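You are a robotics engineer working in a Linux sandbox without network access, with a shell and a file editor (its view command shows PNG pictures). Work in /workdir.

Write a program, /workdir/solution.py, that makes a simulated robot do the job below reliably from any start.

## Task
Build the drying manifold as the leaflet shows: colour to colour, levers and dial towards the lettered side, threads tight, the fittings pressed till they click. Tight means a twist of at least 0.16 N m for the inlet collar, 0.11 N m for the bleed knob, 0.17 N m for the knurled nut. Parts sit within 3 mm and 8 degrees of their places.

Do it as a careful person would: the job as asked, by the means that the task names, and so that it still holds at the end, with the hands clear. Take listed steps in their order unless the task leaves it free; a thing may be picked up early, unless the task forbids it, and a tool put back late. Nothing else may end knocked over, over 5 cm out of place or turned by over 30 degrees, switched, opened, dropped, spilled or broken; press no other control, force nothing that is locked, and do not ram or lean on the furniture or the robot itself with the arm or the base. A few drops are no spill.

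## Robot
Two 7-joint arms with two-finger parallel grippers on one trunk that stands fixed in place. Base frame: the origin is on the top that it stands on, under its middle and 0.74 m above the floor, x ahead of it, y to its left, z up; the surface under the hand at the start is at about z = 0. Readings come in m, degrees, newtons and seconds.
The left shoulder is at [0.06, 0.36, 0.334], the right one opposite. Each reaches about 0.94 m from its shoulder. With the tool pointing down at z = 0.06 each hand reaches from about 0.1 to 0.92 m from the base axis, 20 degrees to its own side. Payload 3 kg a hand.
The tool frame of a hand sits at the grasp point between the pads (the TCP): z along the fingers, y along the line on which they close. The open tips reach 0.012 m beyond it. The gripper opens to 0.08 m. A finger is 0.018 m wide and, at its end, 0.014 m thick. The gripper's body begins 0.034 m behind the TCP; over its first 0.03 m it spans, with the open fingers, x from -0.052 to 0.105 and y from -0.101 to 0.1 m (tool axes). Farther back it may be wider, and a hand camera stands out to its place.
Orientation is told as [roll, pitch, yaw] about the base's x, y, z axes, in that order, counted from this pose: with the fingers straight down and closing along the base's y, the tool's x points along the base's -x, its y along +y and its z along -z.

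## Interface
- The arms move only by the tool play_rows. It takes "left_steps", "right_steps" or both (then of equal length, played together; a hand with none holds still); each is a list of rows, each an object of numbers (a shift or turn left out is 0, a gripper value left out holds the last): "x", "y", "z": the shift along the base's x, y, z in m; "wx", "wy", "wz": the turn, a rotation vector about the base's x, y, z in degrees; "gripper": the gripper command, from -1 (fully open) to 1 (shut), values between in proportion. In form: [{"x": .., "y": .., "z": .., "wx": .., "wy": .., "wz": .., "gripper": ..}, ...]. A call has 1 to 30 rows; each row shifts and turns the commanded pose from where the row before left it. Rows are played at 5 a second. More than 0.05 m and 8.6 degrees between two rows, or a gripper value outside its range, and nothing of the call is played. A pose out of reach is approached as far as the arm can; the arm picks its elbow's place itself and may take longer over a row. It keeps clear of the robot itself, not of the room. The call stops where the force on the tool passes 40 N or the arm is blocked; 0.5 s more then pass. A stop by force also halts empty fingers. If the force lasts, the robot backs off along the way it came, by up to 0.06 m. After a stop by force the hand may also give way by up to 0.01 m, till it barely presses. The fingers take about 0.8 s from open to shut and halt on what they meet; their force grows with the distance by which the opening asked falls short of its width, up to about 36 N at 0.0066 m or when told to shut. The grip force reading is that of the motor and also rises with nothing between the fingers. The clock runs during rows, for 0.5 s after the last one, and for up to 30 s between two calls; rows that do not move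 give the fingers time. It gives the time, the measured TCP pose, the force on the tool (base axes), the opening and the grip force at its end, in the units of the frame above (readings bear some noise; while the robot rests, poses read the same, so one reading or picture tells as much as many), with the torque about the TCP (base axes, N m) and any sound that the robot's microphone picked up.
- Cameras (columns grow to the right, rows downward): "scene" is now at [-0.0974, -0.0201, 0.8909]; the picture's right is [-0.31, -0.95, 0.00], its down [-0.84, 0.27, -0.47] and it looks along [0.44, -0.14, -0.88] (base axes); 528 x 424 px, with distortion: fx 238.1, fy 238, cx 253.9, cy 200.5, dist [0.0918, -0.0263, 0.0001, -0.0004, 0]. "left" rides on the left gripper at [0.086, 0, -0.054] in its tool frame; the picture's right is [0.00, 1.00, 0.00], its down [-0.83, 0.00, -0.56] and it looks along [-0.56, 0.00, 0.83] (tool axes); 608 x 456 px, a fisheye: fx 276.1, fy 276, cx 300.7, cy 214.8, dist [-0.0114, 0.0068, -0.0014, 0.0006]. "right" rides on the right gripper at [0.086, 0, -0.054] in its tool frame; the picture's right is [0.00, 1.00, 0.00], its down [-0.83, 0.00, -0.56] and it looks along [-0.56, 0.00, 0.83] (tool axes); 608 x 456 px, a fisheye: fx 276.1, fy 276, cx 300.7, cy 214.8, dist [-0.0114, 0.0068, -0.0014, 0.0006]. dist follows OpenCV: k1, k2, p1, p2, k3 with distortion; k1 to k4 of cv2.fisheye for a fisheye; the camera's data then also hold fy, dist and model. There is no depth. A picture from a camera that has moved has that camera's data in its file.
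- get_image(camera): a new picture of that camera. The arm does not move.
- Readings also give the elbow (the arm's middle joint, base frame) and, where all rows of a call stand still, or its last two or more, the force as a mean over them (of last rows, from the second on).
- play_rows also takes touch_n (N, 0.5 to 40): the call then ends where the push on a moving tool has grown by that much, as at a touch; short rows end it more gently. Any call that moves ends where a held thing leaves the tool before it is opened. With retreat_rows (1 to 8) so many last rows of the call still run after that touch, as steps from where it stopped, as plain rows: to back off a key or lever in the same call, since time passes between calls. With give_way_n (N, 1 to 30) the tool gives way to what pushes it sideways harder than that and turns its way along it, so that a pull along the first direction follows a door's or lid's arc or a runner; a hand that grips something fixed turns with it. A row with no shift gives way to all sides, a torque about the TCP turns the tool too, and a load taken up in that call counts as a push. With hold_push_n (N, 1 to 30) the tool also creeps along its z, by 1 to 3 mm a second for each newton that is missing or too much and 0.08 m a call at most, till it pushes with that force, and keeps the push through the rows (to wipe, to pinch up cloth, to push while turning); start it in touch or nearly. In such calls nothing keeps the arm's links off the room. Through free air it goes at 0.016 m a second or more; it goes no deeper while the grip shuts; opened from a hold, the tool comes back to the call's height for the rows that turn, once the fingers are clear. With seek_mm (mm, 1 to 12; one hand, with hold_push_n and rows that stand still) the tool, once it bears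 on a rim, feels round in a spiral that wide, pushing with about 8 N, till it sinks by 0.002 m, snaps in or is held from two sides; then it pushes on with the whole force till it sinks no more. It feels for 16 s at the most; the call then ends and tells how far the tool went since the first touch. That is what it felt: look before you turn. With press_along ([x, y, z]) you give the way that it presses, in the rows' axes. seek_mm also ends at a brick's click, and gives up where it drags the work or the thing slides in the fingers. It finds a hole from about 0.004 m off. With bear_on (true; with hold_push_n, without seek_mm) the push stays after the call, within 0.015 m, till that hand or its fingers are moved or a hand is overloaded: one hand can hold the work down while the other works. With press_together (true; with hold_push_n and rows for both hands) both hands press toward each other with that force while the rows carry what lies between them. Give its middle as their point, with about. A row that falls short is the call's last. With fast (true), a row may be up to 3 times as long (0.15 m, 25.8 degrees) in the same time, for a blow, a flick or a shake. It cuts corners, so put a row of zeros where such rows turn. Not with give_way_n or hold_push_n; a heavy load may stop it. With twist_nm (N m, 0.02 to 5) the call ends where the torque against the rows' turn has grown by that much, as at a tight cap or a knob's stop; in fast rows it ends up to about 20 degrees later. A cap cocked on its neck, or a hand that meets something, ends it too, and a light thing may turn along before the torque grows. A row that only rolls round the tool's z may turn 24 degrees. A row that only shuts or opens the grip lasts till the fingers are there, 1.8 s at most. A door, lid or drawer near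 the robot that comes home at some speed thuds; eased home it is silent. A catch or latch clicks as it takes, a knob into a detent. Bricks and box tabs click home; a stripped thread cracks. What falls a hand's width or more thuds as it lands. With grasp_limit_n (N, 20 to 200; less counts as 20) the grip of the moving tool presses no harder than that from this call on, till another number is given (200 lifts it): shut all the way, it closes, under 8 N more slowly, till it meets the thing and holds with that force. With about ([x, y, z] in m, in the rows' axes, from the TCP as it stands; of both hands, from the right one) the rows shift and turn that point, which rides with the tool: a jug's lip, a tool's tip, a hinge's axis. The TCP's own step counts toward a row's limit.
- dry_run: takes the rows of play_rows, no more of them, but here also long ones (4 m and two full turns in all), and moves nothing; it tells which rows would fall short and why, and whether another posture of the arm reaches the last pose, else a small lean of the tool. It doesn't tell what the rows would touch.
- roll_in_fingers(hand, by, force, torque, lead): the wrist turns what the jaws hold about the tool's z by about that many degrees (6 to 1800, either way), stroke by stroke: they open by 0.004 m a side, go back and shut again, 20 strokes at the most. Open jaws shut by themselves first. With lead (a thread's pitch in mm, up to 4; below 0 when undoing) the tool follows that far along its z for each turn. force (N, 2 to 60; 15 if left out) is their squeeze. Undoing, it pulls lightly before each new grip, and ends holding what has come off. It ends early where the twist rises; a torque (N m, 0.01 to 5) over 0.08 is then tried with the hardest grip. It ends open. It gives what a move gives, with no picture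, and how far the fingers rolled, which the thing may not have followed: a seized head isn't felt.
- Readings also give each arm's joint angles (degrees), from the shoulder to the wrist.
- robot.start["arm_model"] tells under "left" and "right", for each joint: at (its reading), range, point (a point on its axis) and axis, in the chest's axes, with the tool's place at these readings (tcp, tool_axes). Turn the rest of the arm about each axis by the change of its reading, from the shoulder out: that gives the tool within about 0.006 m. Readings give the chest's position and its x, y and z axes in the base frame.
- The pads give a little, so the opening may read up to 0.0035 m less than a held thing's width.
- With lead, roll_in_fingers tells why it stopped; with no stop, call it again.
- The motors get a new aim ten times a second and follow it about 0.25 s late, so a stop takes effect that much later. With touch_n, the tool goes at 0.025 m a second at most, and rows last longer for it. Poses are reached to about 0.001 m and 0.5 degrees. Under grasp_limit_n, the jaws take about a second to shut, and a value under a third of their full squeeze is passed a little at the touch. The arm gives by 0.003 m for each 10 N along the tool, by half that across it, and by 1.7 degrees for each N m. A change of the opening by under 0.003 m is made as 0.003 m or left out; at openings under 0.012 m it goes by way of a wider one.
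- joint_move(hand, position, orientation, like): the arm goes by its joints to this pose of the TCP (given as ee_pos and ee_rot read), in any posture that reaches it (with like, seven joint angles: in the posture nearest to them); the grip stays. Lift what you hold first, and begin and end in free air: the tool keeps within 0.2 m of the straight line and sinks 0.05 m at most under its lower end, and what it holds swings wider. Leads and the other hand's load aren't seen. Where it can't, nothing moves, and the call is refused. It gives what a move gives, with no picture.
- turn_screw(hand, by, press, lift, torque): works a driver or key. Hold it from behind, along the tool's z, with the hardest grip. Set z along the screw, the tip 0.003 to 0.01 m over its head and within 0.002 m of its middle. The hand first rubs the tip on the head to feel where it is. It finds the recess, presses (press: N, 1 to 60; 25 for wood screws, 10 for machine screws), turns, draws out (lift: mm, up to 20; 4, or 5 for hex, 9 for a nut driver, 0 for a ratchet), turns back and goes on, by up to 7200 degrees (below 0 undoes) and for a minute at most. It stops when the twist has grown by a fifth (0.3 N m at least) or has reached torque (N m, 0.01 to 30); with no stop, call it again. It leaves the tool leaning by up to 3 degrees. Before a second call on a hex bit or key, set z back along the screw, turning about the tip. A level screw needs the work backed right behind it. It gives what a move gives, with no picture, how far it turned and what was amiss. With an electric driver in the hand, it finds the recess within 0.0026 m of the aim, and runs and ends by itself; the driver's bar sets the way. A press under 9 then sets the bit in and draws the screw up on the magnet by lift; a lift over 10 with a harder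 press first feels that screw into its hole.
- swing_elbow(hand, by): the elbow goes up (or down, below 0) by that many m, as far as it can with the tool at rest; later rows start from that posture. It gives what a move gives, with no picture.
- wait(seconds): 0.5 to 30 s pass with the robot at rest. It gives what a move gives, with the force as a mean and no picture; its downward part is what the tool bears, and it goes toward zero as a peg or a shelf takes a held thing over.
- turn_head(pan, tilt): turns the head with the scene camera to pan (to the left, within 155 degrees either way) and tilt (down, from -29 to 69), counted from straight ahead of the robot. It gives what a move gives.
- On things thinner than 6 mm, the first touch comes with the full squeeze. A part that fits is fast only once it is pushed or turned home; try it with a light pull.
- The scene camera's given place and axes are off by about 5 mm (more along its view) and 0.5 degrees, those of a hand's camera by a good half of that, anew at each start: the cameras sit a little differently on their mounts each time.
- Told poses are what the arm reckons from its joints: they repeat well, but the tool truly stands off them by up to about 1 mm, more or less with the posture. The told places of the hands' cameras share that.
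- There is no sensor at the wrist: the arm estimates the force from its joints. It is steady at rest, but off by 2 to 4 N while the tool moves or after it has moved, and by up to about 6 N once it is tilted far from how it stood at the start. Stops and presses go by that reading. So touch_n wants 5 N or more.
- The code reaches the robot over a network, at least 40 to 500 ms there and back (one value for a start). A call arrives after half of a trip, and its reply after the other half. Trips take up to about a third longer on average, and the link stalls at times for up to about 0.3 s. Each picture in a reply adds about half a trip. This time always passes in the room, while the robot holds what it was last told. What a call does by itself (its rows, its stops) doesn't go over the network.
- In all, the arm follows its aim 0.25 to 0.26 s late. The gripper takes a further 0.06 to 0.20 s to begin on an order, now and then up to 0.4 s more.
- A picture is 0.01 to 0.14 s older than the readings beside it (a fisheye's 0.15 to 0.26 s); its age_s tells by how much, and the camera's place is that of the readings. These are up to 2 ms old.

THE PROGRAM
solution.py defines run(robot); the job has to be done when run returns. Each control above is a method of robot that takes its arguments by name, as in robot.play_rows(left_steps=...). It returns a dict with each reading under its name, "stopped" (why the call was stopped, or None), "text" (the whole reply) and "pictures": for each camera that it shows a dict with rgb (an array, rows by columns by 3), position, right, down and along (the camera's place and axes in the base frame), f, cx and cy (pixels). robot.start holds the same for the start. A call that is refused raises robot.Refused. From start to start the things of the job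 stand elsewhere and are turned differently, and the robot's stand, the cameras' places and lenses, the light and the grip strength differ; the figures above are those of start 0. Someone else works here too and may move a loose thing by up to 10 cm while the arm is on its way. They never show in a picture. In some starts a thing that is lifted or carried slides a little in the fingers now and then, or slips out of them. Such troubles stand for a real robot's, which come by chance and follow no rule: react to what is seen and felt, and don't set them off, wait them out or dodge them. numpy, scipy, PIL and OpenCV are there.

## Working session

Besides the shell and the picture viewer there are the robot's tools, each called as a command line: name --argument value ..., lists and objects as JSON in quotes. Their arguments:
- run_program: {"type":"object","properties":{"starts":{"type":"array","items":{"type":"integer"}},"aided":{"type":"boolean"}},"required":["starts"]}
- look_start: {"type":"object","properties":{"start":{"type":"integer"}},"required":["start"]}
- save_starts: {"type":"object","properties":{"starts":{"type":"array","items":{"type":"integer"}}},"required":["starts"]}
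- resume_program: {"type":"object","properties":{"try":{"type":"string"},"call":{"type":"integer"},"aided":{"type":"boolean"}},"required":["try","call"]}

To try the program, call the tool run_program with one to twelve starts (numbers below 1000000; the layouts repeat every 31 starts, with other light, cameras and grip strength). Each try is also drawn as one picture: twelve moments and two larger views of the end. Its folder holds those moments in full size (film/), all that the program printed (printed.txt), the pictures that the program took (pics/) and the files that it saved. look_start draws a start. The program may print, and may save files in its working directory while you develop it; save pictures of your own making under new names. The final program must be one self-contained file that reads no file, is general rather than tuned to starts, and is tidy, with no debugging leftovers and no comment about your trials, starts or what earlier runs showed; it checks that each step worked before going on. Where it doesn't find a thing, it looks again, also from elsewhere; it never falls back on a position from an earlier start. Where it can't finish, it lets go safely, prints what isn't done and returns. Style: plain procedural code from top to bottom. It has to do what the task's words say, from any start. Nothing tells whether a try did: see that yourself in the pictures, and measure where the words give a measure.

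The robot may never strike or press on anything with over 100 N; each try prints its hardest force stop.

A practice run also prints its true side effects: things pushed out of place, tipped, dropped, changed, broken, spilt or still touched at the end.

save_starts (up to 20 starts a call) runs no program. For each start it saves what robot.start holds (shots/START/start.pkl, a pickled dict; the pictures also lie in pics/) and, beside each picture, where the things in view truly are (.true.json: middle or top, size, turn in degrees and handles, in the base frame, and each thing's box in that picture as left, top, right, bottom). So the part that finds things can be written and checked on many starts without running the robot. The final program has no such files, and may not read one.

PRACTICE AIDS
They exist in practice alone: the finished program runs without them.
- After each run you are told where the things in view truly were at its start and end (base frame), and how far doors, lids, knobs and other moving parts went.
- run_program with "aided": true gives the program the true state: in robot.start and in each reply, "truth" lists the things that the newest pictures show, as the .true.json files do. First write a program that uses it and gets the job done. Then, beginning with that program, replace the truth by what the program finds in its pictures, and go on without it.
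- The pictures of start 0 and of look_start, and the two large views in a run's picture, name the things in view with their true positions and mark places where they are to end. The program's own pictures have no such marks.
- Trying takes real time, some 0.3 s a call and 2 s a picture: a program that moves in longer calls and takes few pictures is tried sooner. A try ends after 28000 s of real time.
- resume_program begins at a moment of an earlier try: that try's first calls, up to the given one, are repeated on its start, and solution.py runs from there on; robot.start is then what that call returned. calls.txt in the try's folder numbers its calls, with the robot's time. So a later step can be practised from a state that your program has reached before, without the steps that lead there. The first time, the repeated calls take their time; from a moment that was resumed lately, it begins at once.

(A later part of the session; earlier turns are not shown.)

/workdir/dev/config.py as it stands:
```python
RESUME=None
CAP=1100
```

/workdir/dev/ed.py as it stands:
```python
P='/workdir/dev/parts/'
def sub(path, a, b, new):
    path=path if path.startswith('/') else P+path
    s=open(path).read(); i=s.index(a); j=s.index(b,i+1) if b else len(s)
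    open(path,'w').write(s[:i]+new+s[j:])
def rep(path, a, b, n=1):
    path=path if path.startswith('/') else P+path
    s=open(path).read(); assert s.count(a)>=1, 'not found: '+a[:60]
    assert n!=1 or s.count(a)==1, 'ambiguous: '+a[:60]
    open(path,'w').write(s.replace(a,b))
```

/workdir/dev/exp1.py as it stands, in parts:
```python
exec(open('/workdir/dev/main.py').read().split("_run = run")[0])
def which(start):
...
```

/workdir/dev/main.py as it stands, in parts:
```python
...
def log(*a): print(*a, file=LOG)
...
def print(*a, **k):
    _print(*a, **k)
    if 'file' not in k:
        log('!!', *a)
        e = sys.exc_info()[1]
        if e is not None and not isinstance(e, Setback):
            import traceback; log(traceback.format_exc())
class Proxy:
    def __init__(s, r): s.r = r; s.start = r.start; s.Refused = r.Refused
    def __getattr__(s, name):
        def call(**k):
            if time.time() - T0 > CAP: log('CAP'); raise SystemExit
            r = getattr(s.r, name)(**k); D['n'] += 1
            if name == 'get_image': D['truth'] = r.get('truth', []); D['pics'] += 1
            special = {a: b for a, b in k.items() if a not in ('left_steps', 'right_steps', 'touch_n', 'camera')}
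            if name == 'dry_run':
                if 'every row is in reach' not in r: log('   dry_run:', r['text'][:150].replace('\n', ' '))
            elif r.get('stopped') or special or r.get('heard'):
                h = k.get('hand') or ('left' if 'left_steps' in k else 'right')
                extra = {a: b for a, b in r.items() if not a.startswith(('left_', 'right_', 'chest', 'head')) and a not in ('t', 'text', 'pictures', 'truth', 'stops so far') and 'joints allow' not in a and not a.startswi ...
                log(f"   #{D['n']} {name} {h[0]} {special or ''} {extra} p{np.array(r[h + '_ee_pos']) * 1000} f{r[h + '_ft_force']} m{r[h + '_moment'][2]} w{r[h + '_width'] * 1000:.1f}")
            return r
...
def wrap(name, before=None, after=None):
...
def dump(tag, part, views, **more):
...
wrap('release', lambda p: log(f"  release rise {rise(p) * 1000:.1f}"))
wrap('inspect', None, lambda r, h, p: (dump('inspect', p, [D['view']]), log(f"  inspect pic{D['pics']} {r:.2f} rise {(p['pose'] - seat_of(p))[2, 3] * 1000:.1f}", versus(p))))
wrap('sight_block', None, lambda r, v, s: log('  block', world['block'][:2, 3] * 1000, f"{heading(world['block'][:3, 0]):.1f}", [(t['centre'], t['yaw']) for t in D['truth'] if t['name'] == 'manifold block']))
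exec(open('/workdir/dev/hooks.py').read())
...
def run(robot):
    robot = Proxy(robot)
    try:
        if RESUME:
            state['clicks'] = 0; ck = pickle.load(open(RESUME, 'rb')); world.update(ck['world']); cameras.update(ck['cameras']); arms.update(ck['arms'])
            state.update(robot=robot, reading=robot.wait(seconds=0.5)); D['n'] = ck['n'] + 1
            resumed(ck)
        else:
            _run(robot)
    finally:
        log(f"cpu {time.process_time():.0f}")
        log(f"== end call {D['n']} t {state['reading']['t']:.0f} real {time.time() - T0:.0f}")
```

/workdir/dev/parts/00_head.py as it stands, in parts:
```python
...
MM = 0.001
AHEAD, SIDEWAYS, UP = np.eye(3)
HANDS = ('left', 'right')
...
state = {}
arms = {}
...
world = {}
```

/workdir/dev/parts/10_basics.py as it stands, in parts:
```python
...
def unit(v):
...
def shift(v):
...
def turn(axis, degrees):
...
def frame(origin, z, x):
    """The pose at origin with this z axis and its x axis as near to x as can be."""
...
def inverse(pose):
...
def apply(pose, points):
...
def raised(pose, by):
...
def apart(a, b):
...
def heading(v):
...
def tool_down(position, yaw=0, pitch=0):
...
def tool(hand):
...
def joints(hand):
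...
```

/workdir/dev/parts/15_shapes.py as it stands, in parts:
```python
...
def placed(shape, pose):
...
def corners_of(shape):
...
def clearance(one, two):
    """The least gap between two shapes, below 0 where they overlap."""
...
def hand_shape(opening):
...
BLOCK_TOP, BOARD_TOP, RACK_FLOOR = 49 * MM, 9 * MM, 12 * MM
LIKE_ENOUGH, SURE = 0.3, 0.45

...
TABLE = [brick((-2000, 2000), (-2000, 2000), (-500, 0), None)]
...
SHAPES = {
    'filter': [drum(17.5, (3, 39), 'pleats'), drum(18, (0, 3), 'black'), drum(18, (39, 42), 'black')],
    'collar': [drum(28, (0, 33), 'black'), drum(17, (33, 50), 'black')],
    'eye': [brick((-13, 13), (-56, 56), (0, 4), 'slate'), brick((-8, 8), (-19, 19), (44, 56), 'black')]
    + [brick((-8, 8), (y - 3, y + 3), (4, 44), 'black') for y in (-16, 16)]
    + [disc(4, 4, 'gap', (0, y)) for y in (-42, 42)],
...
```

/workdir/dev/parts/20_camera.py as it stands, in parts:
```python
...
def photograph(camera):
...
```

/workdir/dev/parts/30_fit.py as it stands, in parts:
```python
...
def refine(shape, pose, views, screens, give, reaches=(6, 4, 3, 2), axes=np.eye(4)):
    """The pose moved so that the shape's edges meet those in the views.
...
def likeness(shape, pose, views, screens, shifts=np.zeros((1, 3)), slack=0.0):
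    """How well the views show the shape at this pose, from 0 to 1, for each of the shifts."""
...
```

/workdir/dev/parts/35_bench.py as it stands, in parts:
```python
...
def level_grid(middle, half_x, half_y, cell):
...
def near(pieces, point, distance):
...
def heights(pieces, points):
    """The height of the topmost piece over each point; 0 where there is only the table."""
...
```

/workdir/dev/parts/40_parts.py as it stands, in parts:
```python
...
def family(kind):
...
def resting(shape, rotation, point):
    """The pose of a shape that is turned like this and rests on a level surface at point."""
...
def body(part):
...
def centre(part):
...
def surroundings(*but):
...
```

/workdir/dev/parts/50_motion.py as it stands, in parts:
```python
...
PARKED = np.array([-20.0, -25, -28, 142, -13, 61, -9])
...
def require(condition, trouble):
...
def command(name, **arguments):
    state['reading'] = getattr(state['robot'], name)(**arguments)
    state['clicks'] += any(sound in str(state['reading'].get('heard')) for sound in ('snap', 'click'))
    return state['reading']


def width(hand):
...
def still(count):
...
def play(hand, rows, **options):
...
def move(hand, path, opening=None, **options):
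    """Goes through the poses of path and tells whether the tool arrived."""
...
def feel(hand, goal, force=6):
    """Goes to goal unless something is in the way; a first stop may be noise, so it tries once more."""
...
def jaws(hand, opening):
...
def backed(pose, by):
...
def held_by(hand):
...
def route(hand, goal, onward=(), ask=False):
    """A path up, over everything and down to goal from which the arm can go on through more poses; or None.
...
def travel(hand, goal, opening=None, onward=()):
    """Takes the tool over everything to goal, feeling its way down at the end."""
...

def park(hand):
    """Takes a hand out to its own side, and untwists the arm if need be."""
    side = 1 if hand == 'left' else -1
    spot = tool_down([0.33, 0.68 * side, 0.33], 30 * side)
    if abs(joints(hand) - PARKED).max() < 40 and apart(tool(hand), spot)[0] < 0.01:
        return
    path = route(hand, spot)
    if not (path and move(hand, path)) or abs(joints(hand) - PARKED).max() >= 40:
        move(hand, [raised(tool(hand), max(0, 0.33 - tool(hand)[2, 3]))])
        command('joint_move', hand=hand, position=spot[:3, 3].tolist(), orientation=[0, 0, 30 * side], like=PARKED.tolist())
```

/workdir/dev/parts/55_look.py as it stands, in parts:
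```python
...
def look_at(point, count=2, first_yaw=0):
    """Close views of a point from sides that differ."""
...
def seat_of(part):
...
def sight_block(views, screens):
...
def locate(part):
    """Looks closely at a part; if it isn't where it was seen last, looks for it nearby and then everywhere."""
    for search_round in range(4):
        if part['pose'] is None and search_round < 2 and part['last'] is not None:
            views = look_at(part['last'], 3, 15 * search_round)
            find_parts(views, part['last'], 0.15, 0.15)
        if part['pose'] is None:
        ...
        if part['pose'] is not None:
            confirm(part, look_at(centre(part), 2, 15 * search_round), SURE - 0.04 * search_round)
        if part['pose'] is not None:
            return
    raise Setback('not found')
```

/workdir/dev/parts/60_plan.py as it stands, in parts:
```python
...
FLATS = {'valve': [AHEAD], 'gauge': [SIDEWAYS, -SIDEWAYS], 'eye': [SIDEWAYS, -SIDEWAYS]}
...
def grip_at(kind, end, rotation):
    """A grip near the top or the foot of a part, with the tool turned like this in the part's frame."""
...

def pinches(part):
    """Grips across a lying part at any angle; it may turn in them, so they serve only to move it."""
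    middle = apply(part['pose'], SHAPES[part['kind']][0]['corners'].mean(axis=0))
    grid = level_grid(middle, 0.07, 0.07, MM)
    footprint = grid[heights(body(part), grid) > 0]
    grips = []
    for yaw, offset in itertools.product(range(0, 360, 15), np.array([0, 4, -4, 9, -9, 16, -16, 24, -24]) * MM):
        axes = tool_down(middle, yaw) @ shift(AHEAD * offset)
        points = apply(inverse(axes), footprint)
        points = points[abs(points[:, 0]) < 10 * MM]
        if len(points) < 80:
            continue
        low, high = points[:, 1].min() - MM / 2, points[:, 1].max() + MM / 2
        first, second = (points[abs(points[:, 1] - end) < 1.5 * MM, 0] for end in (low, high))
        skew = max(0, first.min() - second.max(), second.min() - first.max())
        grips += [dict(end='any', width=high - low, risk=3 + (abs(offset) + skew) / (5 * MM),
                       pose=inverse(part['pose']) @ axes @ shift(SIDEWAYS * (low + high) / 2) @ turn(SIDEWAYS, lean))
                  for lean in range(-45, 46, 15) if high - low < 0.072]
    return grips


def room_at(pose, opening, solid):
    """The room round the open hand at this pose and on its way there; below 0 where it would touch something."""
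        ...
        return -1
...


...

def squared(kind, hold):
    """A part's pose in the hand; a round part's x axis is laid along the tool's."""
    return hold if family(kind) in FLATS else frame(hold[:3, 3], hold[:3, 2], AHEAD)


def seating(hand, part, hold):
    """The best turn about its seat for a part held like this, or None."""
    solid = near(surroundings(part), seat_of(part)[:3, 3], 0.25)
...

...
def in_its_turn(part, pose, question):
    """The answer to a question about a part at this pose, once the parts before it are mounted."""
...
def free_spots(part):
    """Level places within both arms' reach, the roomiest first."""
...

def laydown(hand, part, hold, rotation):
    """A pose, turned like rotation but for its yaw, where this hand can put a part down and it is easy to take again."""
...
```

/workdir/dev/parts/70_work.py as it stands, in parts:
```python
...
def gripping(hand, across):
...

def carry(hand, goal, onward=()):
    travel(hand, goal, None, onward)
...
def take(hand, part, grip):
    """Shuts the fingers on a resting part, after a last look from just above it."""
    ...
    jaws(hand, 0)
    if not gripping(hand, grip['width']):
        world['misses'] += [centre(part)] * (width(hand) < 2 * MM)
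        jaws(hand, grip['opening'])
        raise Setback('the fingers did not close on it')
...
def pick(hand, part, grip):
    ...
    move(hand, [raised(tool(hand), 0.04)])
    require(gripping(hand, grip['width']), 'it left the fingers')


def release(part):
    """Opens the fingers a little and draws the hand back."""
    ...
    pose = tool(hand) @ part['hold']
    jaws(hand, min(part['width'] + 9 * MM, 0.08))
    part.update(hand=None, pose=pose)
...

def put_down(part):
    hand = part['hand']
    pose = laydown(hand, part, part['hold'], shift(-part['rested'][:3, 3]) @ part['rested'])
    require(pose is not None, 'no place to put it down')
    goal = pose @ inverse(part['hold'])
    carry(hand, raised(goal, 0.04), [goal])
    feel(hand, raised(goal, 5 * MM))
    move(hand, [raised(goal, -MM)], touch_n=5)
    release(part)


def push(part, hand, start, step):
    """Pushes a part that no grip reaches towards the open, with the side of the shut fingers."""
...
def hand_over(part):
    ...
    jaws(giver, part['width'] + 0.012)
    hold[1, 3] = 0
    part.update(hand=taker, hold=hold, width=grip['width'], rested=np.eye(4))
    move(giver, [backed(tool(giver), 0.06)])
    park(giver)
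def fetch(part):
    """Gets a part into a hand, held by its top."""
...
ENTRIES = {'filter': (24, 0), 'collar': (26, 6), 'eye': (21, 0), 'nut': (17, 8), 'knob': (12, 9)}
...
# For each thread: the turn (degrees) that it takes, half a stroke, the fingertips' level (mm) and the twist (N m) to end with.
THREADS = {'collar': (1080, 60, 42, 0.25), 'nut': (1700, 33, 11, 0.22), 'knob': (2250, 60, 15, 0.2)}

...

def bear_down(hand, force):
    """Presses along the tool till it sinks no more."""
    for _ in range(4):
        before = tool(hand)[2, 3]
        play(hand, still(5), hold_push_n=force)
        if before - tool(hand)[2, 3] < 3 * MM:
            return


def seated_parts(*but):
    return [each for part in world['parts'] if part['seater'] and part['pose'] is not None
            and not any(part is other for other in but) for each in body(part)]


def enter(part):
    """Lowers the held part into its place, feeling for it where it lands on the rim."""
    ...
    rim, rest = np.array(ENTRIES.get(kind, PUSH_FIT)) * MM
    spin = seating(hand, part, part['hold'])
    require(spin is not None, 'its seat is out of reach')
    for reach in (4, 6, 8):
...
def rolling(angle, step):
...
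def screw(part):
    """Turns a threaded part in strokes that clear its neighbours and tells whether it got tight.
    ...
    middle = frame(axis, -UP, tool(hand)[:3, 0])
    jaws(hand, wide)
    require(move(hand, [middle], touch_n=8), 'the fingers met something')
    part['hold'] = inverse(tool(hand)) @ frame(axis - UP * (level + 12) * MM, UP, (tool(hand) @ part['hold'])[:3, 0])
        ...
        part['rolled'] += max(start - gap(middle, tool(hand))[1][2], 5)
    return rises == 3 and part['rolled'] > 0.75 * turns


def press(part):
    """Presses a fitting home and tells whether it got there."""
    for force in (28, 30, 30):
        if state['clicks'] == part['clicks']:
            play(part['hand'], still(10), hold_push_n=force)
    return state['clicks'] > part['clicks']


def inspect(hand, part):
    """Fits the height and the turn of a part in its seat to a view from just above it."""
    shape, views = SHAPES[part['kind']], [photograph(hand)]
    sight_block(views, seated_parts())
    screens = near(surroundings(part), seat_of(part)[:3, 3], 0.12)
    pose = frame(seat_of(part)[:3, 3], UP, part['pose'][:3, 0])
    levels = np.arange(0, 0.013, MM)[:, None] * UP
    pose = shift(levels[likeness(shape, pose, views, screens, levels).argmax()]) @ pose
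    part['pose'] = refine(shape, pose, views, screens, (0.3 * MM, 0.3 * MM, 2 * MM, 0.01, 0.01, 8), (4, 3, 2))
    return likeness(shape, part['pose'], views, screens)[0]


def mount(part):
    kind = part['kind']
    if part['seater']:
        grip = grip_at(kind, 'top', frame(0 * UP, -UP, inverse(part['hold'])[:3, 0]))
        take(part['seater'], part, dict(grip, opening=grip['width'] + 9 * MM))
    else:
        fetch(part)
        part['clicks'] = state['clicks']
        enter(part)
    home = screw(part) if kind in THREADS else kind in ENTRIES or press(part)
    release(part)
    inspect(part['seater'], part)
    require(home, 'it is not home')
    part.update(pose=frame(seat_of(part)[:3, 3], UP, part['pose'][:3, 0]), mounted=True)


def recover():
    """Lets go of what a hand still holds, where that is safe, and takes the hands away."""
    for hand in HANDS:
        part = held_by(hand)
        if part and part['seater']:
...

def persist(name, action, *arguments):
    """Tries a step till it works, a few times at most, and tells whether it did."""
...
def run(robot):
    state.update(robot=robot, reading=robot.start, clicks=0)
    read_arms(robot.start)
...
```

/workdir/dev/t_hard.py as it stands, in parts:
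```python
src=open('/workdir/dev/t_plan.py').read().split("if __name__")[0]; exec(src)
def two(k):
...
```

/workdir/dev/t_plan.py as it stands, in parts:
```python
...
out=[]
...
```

```bash
cd /workdir; cp -r dev/parts dev/parts_ctx6
python - <<'E'
exec(open('/workdir/dev/ed.py').read())
rep('15_shapes.py','LIKE_ENOUGH, SURE = 0.3, 0.45','LIKE_ENOUGH, SURE = 0.3, 0.4')
rep('55_look.py','SURE - 0.04 * search_round','SURE - 0.03 * search_round')
rep('55_look.py',"""        move(hand, [raised(tool(hand), max(0, 0.33 - tool(hand)[2, 3]))])
        park(hand)""","""        hoist(hand)
        park(hand)""")
rep('50_motion.py',"""    state['clicks'] += any(sound in str(state['reading'].get('heard')) for sound in ('snap', 'click'))
""","""    heard = str(state['reading'].get('heard'))
    if 'snap' in heard or 'pop' in heard:
        state['clicked'] = heard.rfind('snap') > heard.rfind('pop')
""")
sub('50_motion.py','def park(hand):',None,'''def hoist(hand):
    """Raises the tool well over everything; where a joint's end or the robot's body hinders that, it rolls or sidesteps."""
    aside = unit(np.r_[0.4, arms[hand]['points'][0][1], 0] - tool(hand)[:3, 3] * (1, 1, 0))
    for roll, by in ((0, 0), (20, 0), (-20, 0), (0, 0.08), (20, 0.08), (-20, 0.08)):
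        if tool(hand)[2, 3] < 0.32:
            move(hand, [shift(aside * by) @ raised(tool(hand), 0.33 - tool(hand)[2, 3]) @ turn(UP, roll)])
    require(tool(hand)[2, 3] > 0.3, 'the arm cannot rise')


def park(hand):
    """Takes a hand out to its own side, and untwists the arm if need be."""
    side = 1 if hand == 'left' else -1
    spot = tool_down([0.33, 0.68 * side, 0.33], 30 * side)
    if abs(joints(hand) - PARKED).max() < 40 and apart(tool(hand), spot)[0] < 0.01:
        return
    path = route(hand, spot)
    if not (path and move(hand, path)) or abs(joints(hand) - PARKED).max() >= 40:
        hoist(hand)
        command('joint_move', hand=hand, position=spot[:3, 3].tolist(), orientation=[0, 0, 30 * side], like=PARKED.tolist())
''')
sub('60_plan.py','def pinches(part):','def room_at','''def pinches(part):
    """Grips across a lying part at any angle; it may turn in them, so they serve only to move it.

    Aslant, they are safe only near the part's middle."""
    middle = apply(part['pose'], SHAPES[part['kind']][0]['corners'].mean(axis=0))
    grid = level_grid(middle, 0.07, 0.07, MM)
    footprint = grid[heights(body(part), grid) > 0]
    grips = []
    for yaw, offset in itertools.product(range(0, 360, 15), (0, 4, -4, 9, -9, 16, -16)):
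        axes = tool_down(middle, yaw) @ shift(AHEAD * offset * MM)
        points = apply(inverse(axes), footprint)
        between = points[abs(points[:, 0]) < 10 * MM, 1]
        if len(between) > 80 and np.ptp(between) < 0.071:
            slant = abs(axes[:3, 1] @ part['pose'][:3, 2])
            risk = 3 + abs(offset) * (0.1 + 0.5 * slant) + 1.5 * (0.7 < slant < 0.95)
            centred = inverse(part['pose']) @ axes @ shift(SIDEWAYS * (between.min() + between.max()) / 2)
            grips += [dict(end='any', width=np.ptp(between) + MM, risk=risk, pose=centred @ turn(SIDEWAYS, lean))
                      for lean in range(-45, 46, 15)]
    return grips


''')
sub('60_plan.py','def squared(kind, hold):','def seating','''def squared(kind, hold):
    """The pose in the hand of a part that is held by its top: midway between the fingers and with its flats against them."""
    x = hold[:3, 0] if family(kind) == 'valve' else SIDEWAYS * np.sign(hold[1, 0]) if kind in FLATS else AHEAD
    return frame(hold[:3, 3] * (1, 0, 1), hold[:3, 2] * (1, 0, 1), x)


''')
sub('60_plan.py','def laydown(',None,'''def laydown(hand, part):
    """Where this hand can put its part down, lying as it did, so that it is easy to take again; at worst its old place."""
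    shape, hold, solid = SHAPES[part['kind']], part['hold'], surroundings(part) + TABLE
    opening = min(np.ptp(apply(hold, corners_of(shape))[:, 1]) + 8 * MM, 0.08)
    options = []
    for spot, yaw in itertools.product(free_spots(part), (0, 90, -90, 180, 45, -45, 135, -135)):
        pose = resting(shape, turn(UP, yaw) @ shift(-part['rested'][:3, 3]) @ part['rested'], spot)
        goal = pose @ inverse(hold)
        goal = raised(goal, max(0, spot[2] + 1.5 * MM - apply(goal, corners_of(hand_shape(opening)))[:, 2].min()))
        if (room_at(goal, opening, solid) > 3 * MM and clearance(placed(shape, raised(pose, 0.012)), solid) > 0.01
                and route(hand, raised(goal, 0.04), [goal], True)):
            chosen = in_its_turn(part, pose, plan)
            options.append((chosen[1]['cost'] if chosen else 99, goal))
            if options[-1][0] < 2 or len(options) == 16:
                break
    return min(options, key=lambda option: option[0], default=(0, part['rested'] @ inverse(hold)))[1]
''')

W='70_work.py'
rep(W,'''def carry(hand''','''def empty(hand):
    return width(hand) < 3 * MM


def carry(hand''')
rep(W,"""    if not gripping(hand, grip['width']):
        world['misses'] += [centre(part)] * (width(hand) < 2 * MM)
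""","""    if not (gripping(hand, grip['width']) or grip['end'] == 'any' and 7 * MM < width(hand) < grip['width']):
        world['misses'] += [centre(part)] * empty(hand)
""")
rep(W,"""    require(gripping(hand, grip['width']), 'it left the fingers')


def release""","""    require(not empty(hand), 'it left the fingers')


def release""")
rep(W,"jaws(hand, min(part['width'] + 9 * MM, 0.08))","jaws(hand, min(max(width(hand), part['width'] - MM) + 0.01, 0.08))")
sub(W,'def put_down(part):','def push(','''def put_down(part):
    hand = part['hand']
    goal = laydown(hand, part)
    travel(hand, raised(goal, 0.04), None, [goal])
    require(not empty(hand), 'it left the fingers')
    feel(hand, raised(goal, 5 * MM))
    move(hand, [raised(goal, -MM)], touch_n=5)
    release(part)


''')
rep(W,"""    hold[1, 3] = 0
    part.update(hand=taker, hold=hold, width=grip['width'], rested=np.eye(4))
""","""    standing = resting(SHAPES[part['kind']], np.eye(4), free_spots(part)[0])
    part.update(hand=taker, hold=hold, width=grip['width'], rested=standing)
""")
rep(W,"'nut': (1700, 33, 11, 0.22), 'knob': (2250, 60, 15, 0.2)","'nut': (2160, 33, 11, 0.22), 'knob': (2160, 60, 15, 0.2)")
sub(W,'def bear_down(hand, force):','def seated_parts','''def bear_down(hand, force):
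    """Presses along the tool till it sinks no more."""
    for _ in range(4):
        before = tool(hand)[2, 3]
        play(hand, still(5), hold_push_n=force)
        if before - tool(hand)[2, 3] < 3 * MM:
            return


def ease(hand):
    """Takes the load off the tool where it stands, so that it doesn't jerk the part when the fingers open."""
    play(hand, still(7), hold_push_n=4, give_way_n=4)


''')
rep(W,"""    spin = seating(hand, part, part['hold'])
    require(spin""","""    if seating(hand, part, part['hold']) is None:
        park(hand)
    spin = seating(hand, part, part['hold'])
    require(spin""")
rep(W,"""    jaws(hand, wide)
    require(move(hand, [middle], touch_n=8), 'the fingers met something')""","""    jaws(hand, wide)
    require(feel(hand, middle, 8), 'the fingers met something')""")
rep(W,"return rises == 3 and part['rolled'] > 0.75 * turns","return rises == 3 and part['rolled'] > 0.9 * turns")
sub(W,'def press(part):','def persist','''def press(part):
    """Presses a fitting till it clicks."""
    for force in (26, 30, 30):
        if not state['clicked']:
            play(part['hand'], still(10), hold_push_n=force, give_way_n=4)
    ease(part['hand'])


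def inspect(part, views):
    """Fits the turn of a part in its seat to the views and tells how well they show it there."""
    shape = SHAPES[part['kind']]
    sight_block(views, seated_parts())
    screens = near(surroundings(part), seat_of(part)[:3, 3], 0.12)
    pose = frame(np.r_[seat_of(part)[:2, 3], part['pose'][2, 3]], UP, part['pose'][:3, 0])
    part['pose'] = refine(shape, pose, views, screens, (0.3 * MM, 0.3 * MM, MM, 0.01, 0.01, 8), (6, 4, 3, 2))
    return likeness(shape, part['pose'], views, screens)[0]


def askew(part):
    """By how many degrees a lever or the dial misses the lettered side."""
    return heading((inverse(seat_of(part)) @ part['pose'])[:3, 0]) if family(part['kind']) in ('valve', 'gauge') else 0


def regain(part):
    """Takes hold of a part in its seat again: turns a fitting that has clicked the right way, draws out what is loose."""
    hand, error = part['seater'], askew(part)
    grip = grip_at(part['kind'], 'top', frame(0 * UP, -UP, inverse(part['hold'])[:3, 0]))
    take(hand, part, dict(grip, opening=grip['width'] + 9 * MM))
    if state['clicked']:
        play(hand, rolling(-error, 3) + still(2))
    elif not play(hand, [{'z': MM}] * 12, touch_n=6)['stopped']:
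        part.update(seater=None, rolled=0)


def mount(part):
    """Puts a part in its place, makes it fast and checks it; called again, it goes on from what it finds."""
    kind = part['kind']
    if part['seater'] and inspect(part, look_at(centre(part))) < LIKE_ENOUGH:
        part.update(seater=None, rolled=0, last=centre(part), pose=None)
    if part['seater']:
        regain(part)
    else:
        fetch(part)
    if not part['seater']:
        state['clicked'] = False
        enter(part)
    if kind in ENTRIES:
        ease(part['hand'])
    else:
        press(part)
    tight = kind not in THREADS or screw(part)
    release(part)
    inspect(part, [photograph(part['seater'])])
    require(tight, 'it is not tight')
    require(kind in ENTRIES or state['clicked'], 'it has not clicked')
    require(abs(askew(part)) < 4, 'it does not face the lettered side')
    part.update(pose=frame(seat_of(part)[:3, 3], UP, part['pose'][:3, 0]), mounted=True)


def recover():
    """Lets go of what a hand still holds, where that is safe, and takes the hands away."""
    for hand in HANDS:
        part = held_by(hand)
        if part and part['seater']:
            ease(hand)
            release(part)
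        elif part and empty(hand):
            part.update(hand=None, last=tool(hand)[:3, 3] * (1, 1, 0) + UP * 0.02)
    for hand in sorted(HANDS, key=lambda hand: held_by(hand) is not None):
        if held_by(hand):
            put_down(held_by(hand))
        else:
            move(hand, [backed(tool(hand), 0.03)])
        park(hand)


''')
rep(W,"reading=robot.start, clicks=0)","reading=robot.start, clicked=False)")
E
cat dev/t_plan.py; cat dev/hooks.py
```

```text
exec(open('/workdir/dev/lib.py').read())
from multiprocessing import Pool
class Fake:
    Refused=KeyError
    def dry_run(self,**k): return {'every row is in reach':1}
def put(hand,pose):
    q=solve_arm(hand,pose,PARKED)
    r=state['reading']; r[hand+'_ee_pos']=pose[:3,3]; r[hand+'_ee_rot']=Rotation.from_matrix((pose@inverse(FINGERS_DOWN))[:3,:3]).as_euler('xyz',degrees=True); r[hand+'_joint angles']=q
def setup(k):
    d=load(surveys()[k]); state.update(reading=d['start'],robot=Fake()); read_arms(d['start'])
    w=load(f'/workdir/dev/cache/w{k}.pkl'); world.update(w); world['parts']=kit(); world['misses']=[]
    for p,o in zip(world['parts'],w['parts']): p['pose']=o['pose']; p['score']=1
    for h,s in (('left',1),('right',-1)): put(h,tool_down([0.33,0.68*s,0.33],30*s))
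def desc(p,c):
    g=c[1]; return f"{c[0][0]}{g['end'][0]}{angle_between((p['pose']@g['pose'])[:3,2],-UP):.0f}/{(g['opening']-g['width'])*1000:.0f}"
def topview(p,half=.11,cell=.0011):
    c=centre(p); g=level_grid(c,half,half,cell); h=heights(surroundings(p),g); m=heights(body(p),g)>0
    im=cv2.applyColorMap(np.uint8(np.clip(h*2500,0,255)),cv2.COLORMAP_JET)[...,::-1].copy(); im[m]=255
    return np.ascontiguousarray(im[::-1,::-1])
name=lambda p:''.join(w[:3] for w in p['kind'].split())
out=[]
def locate(p): pass
def pick(h,p,g):
    out.append(f"[{name(p)} {h[0]}{g['end'][0]}{g['cost']:.0f}]"); p.update(hand=h,hold=inverse(g['pose']),rested=p['pose'],pose=None)
def put_down(p):
    h=p['hand']; p['hand']=None; pose=laydown(h,p,p['hold'],shift(-p['rested'][:3,3])@p['rested'])
    if pose is None: out.append('NOPLACE'); pose=p['rested']
    p['pose']=pose
def push(p,h,start,step): out.append(f'<push {name(p)}>'); p['pose']=shift(0.8*step)@p['pose']
def one(k):
    setup(k); t0=time.time(); out[:]=[f'{k}:']; ims=[]
    def stuck(p): out.append(f'**{name(p)} STUCK**'); ims.append(label(topview(p),f"{k} {name(p)} {centre(p)[:2]}"))
    for p in world['parts']:
        if p['pose'] is None: out.append(f'?{name(p)}'); continue
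        try: prepare(p)
        except Setback: stuck(p)
    out.append('|')
    for p in world['parts']:
        if p['pose'] is not None:
            try:
                for _ in range(6):
                    c=plan(p)
                    if c: break
                    free(p)
                require(c,'')
                if c[1]['cost']>5: out.append(f"({name(p)} {c[1]['cost']:.0f})")
            except Setback: stuck(p)
        p.update(pose=seat_of(p),mounted=True,seater='left')
    print(*out,f'{time.time()-t0:.0f}s',flush=True)
    return ims
if __name__=='__main__':
    R=sum(Pool(2).map(one,[int(a) for a in sys.argv[1:]] or list(surveys()),1),[])
    if R: save('/tmp/a.png',tile(R[:40],6))
def resumed(ck):
    for part in world['parts'][ck['i']:]:
        persist(part['kind'], mount, part)
```

```bash
cd /workdir; python - <<'E'
exec(open('/workdir/dev/ed.py').read())
W='70_work.py'
rep(W,"""            ease(hand)
            release(part)""","""            release(part)""")
rep(W,"""    standing = resting(SHAPES[part['kind']], np.eye(4), free_spots(part)[0])
    part.update(hand=taker, hold=hold, width=grip['width'], rested=standing)
""","""    part.update(hand=taker, hold=hold, width=grip['width'], rested=shift(part['rested'][:3, 3]))
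""")
rep(W,'''    """Fits the turn of a part in its seat to the views and tells how well they show it there."""''','''    """Fits the height and the turn of a part in its seat to the views and tells how well they show it there."""''')
rep(W,"""    pose = frame(np.r_[seat_of(part)[:2, 3], part['pose'][2, 3]], UP, part['pose'][:3, 0])
    part['pose'] = refine(shape, pose, views, screens, (0.3 * MM, 0.3 * MM, MM, 0.01, 0.01, 8), (6, 4, 3, 2))
""","""    pose = frame(seat_of(part)[:3, 3], UP, part['pose'][:3, 0])
    levels = np.arange(0, 0.013, MM)[:, None] * UP
    pose = shift(levels[likeness(shape, pose, views, screens, levels).argmax()]) @ pose
    part['pose'] = refine(shape, pose, views, screens, (0.3 * MM, 0.3 * MM, 2 * MM, 0.01, 0.01, 8), (5, 4, 3, 2))
""")
M='/workdir/dev/main.py'
rep(M,"import traceback; log(traceback.format_exc())","import traceback; log(traceback.format_exc())\n            if 'Refused' not in type(e).__name__: raise SystemExit")
rep(M,"""wrap('inspect', None, lambda r, h, p: (dump('inspect', p, [D['view']]), log(""","""wrap('inspect', None, lambda r, p, v: (dump('inspect', p, v), log(""")
rep(M,"state['clicks'] = 0; ck","state['clicked'] = False; ck")
rep(M,"if time.time() - T0 > CAP: log","if time.time() - T0 > CAP or os.path.exists('/workdir/dev/STOP'): log")
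rep(M,"""wrap('sight_block', None""","""wrap('put_down', lambda p: log(f"  put down {p['kind']} w{width(p['hand']) * 1000:.1f}"))
wrap('regain', lambda p: log(f" regain {p['kind']} askew {askew(p):.1f} clicked {state['clicked']}"))
wrap('sight_block', None""")
T='/workdir/dev/t_plan.py'
sub(T,"def put_down(p):","def push(","""def put_down(p):
    h=p['hand']; pose=laydown(h,p)@p['hold']; p['hand']=None
    if apart(pose,p['rested'])[0]<1e-6: out.append('NOPLACE')
    p['pose']=pose
""")
rep('/workdir/dev/exp1.py','clicks=0','clicked=False')
E
grep -n "clicks" dev/parts/*.py; printf "RESUME=None\nCAP=3400\n" > dev/config.py; export OMP_NUM_THREADS=1 OPENBLAS_NUM_THREADS=1; timeout 200 python dev/t_plan.py 0 3; dev/build.sh main.py; head -12 solution.py
```

```text
dev/parts/70_work.py:251:    """Presses a fitting till it clicks."""
3: [col lt0] <push sto> [gretai ra14] | [kno rt1] [gau ra3] [sto la7] [redval ra4] [yelval la3] [blutai ra3] 23s
0: [yelval la3] [sto la9] [fil lt0] <push greval> | [nut lt1] [nut lt0] [kno rt1] [gau ra6] [sto ra4] [redval ra3] [redtai rt4] [blutai ra4] [yeltai rt2] [gretai rt0] 30s
1820 solution.py
"""Builds the drying manifold of the leaflet, step by step."""
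import heapq
import itertools

import cv2
import numpy as np
from scipy.spatial import ConvexHull
from scipy.spatial.transform import Rotation

MM = 0.001
AHEAD, SIDEWAYS, UP = np.eye(3)
HANDS = ('left', 'right')
```

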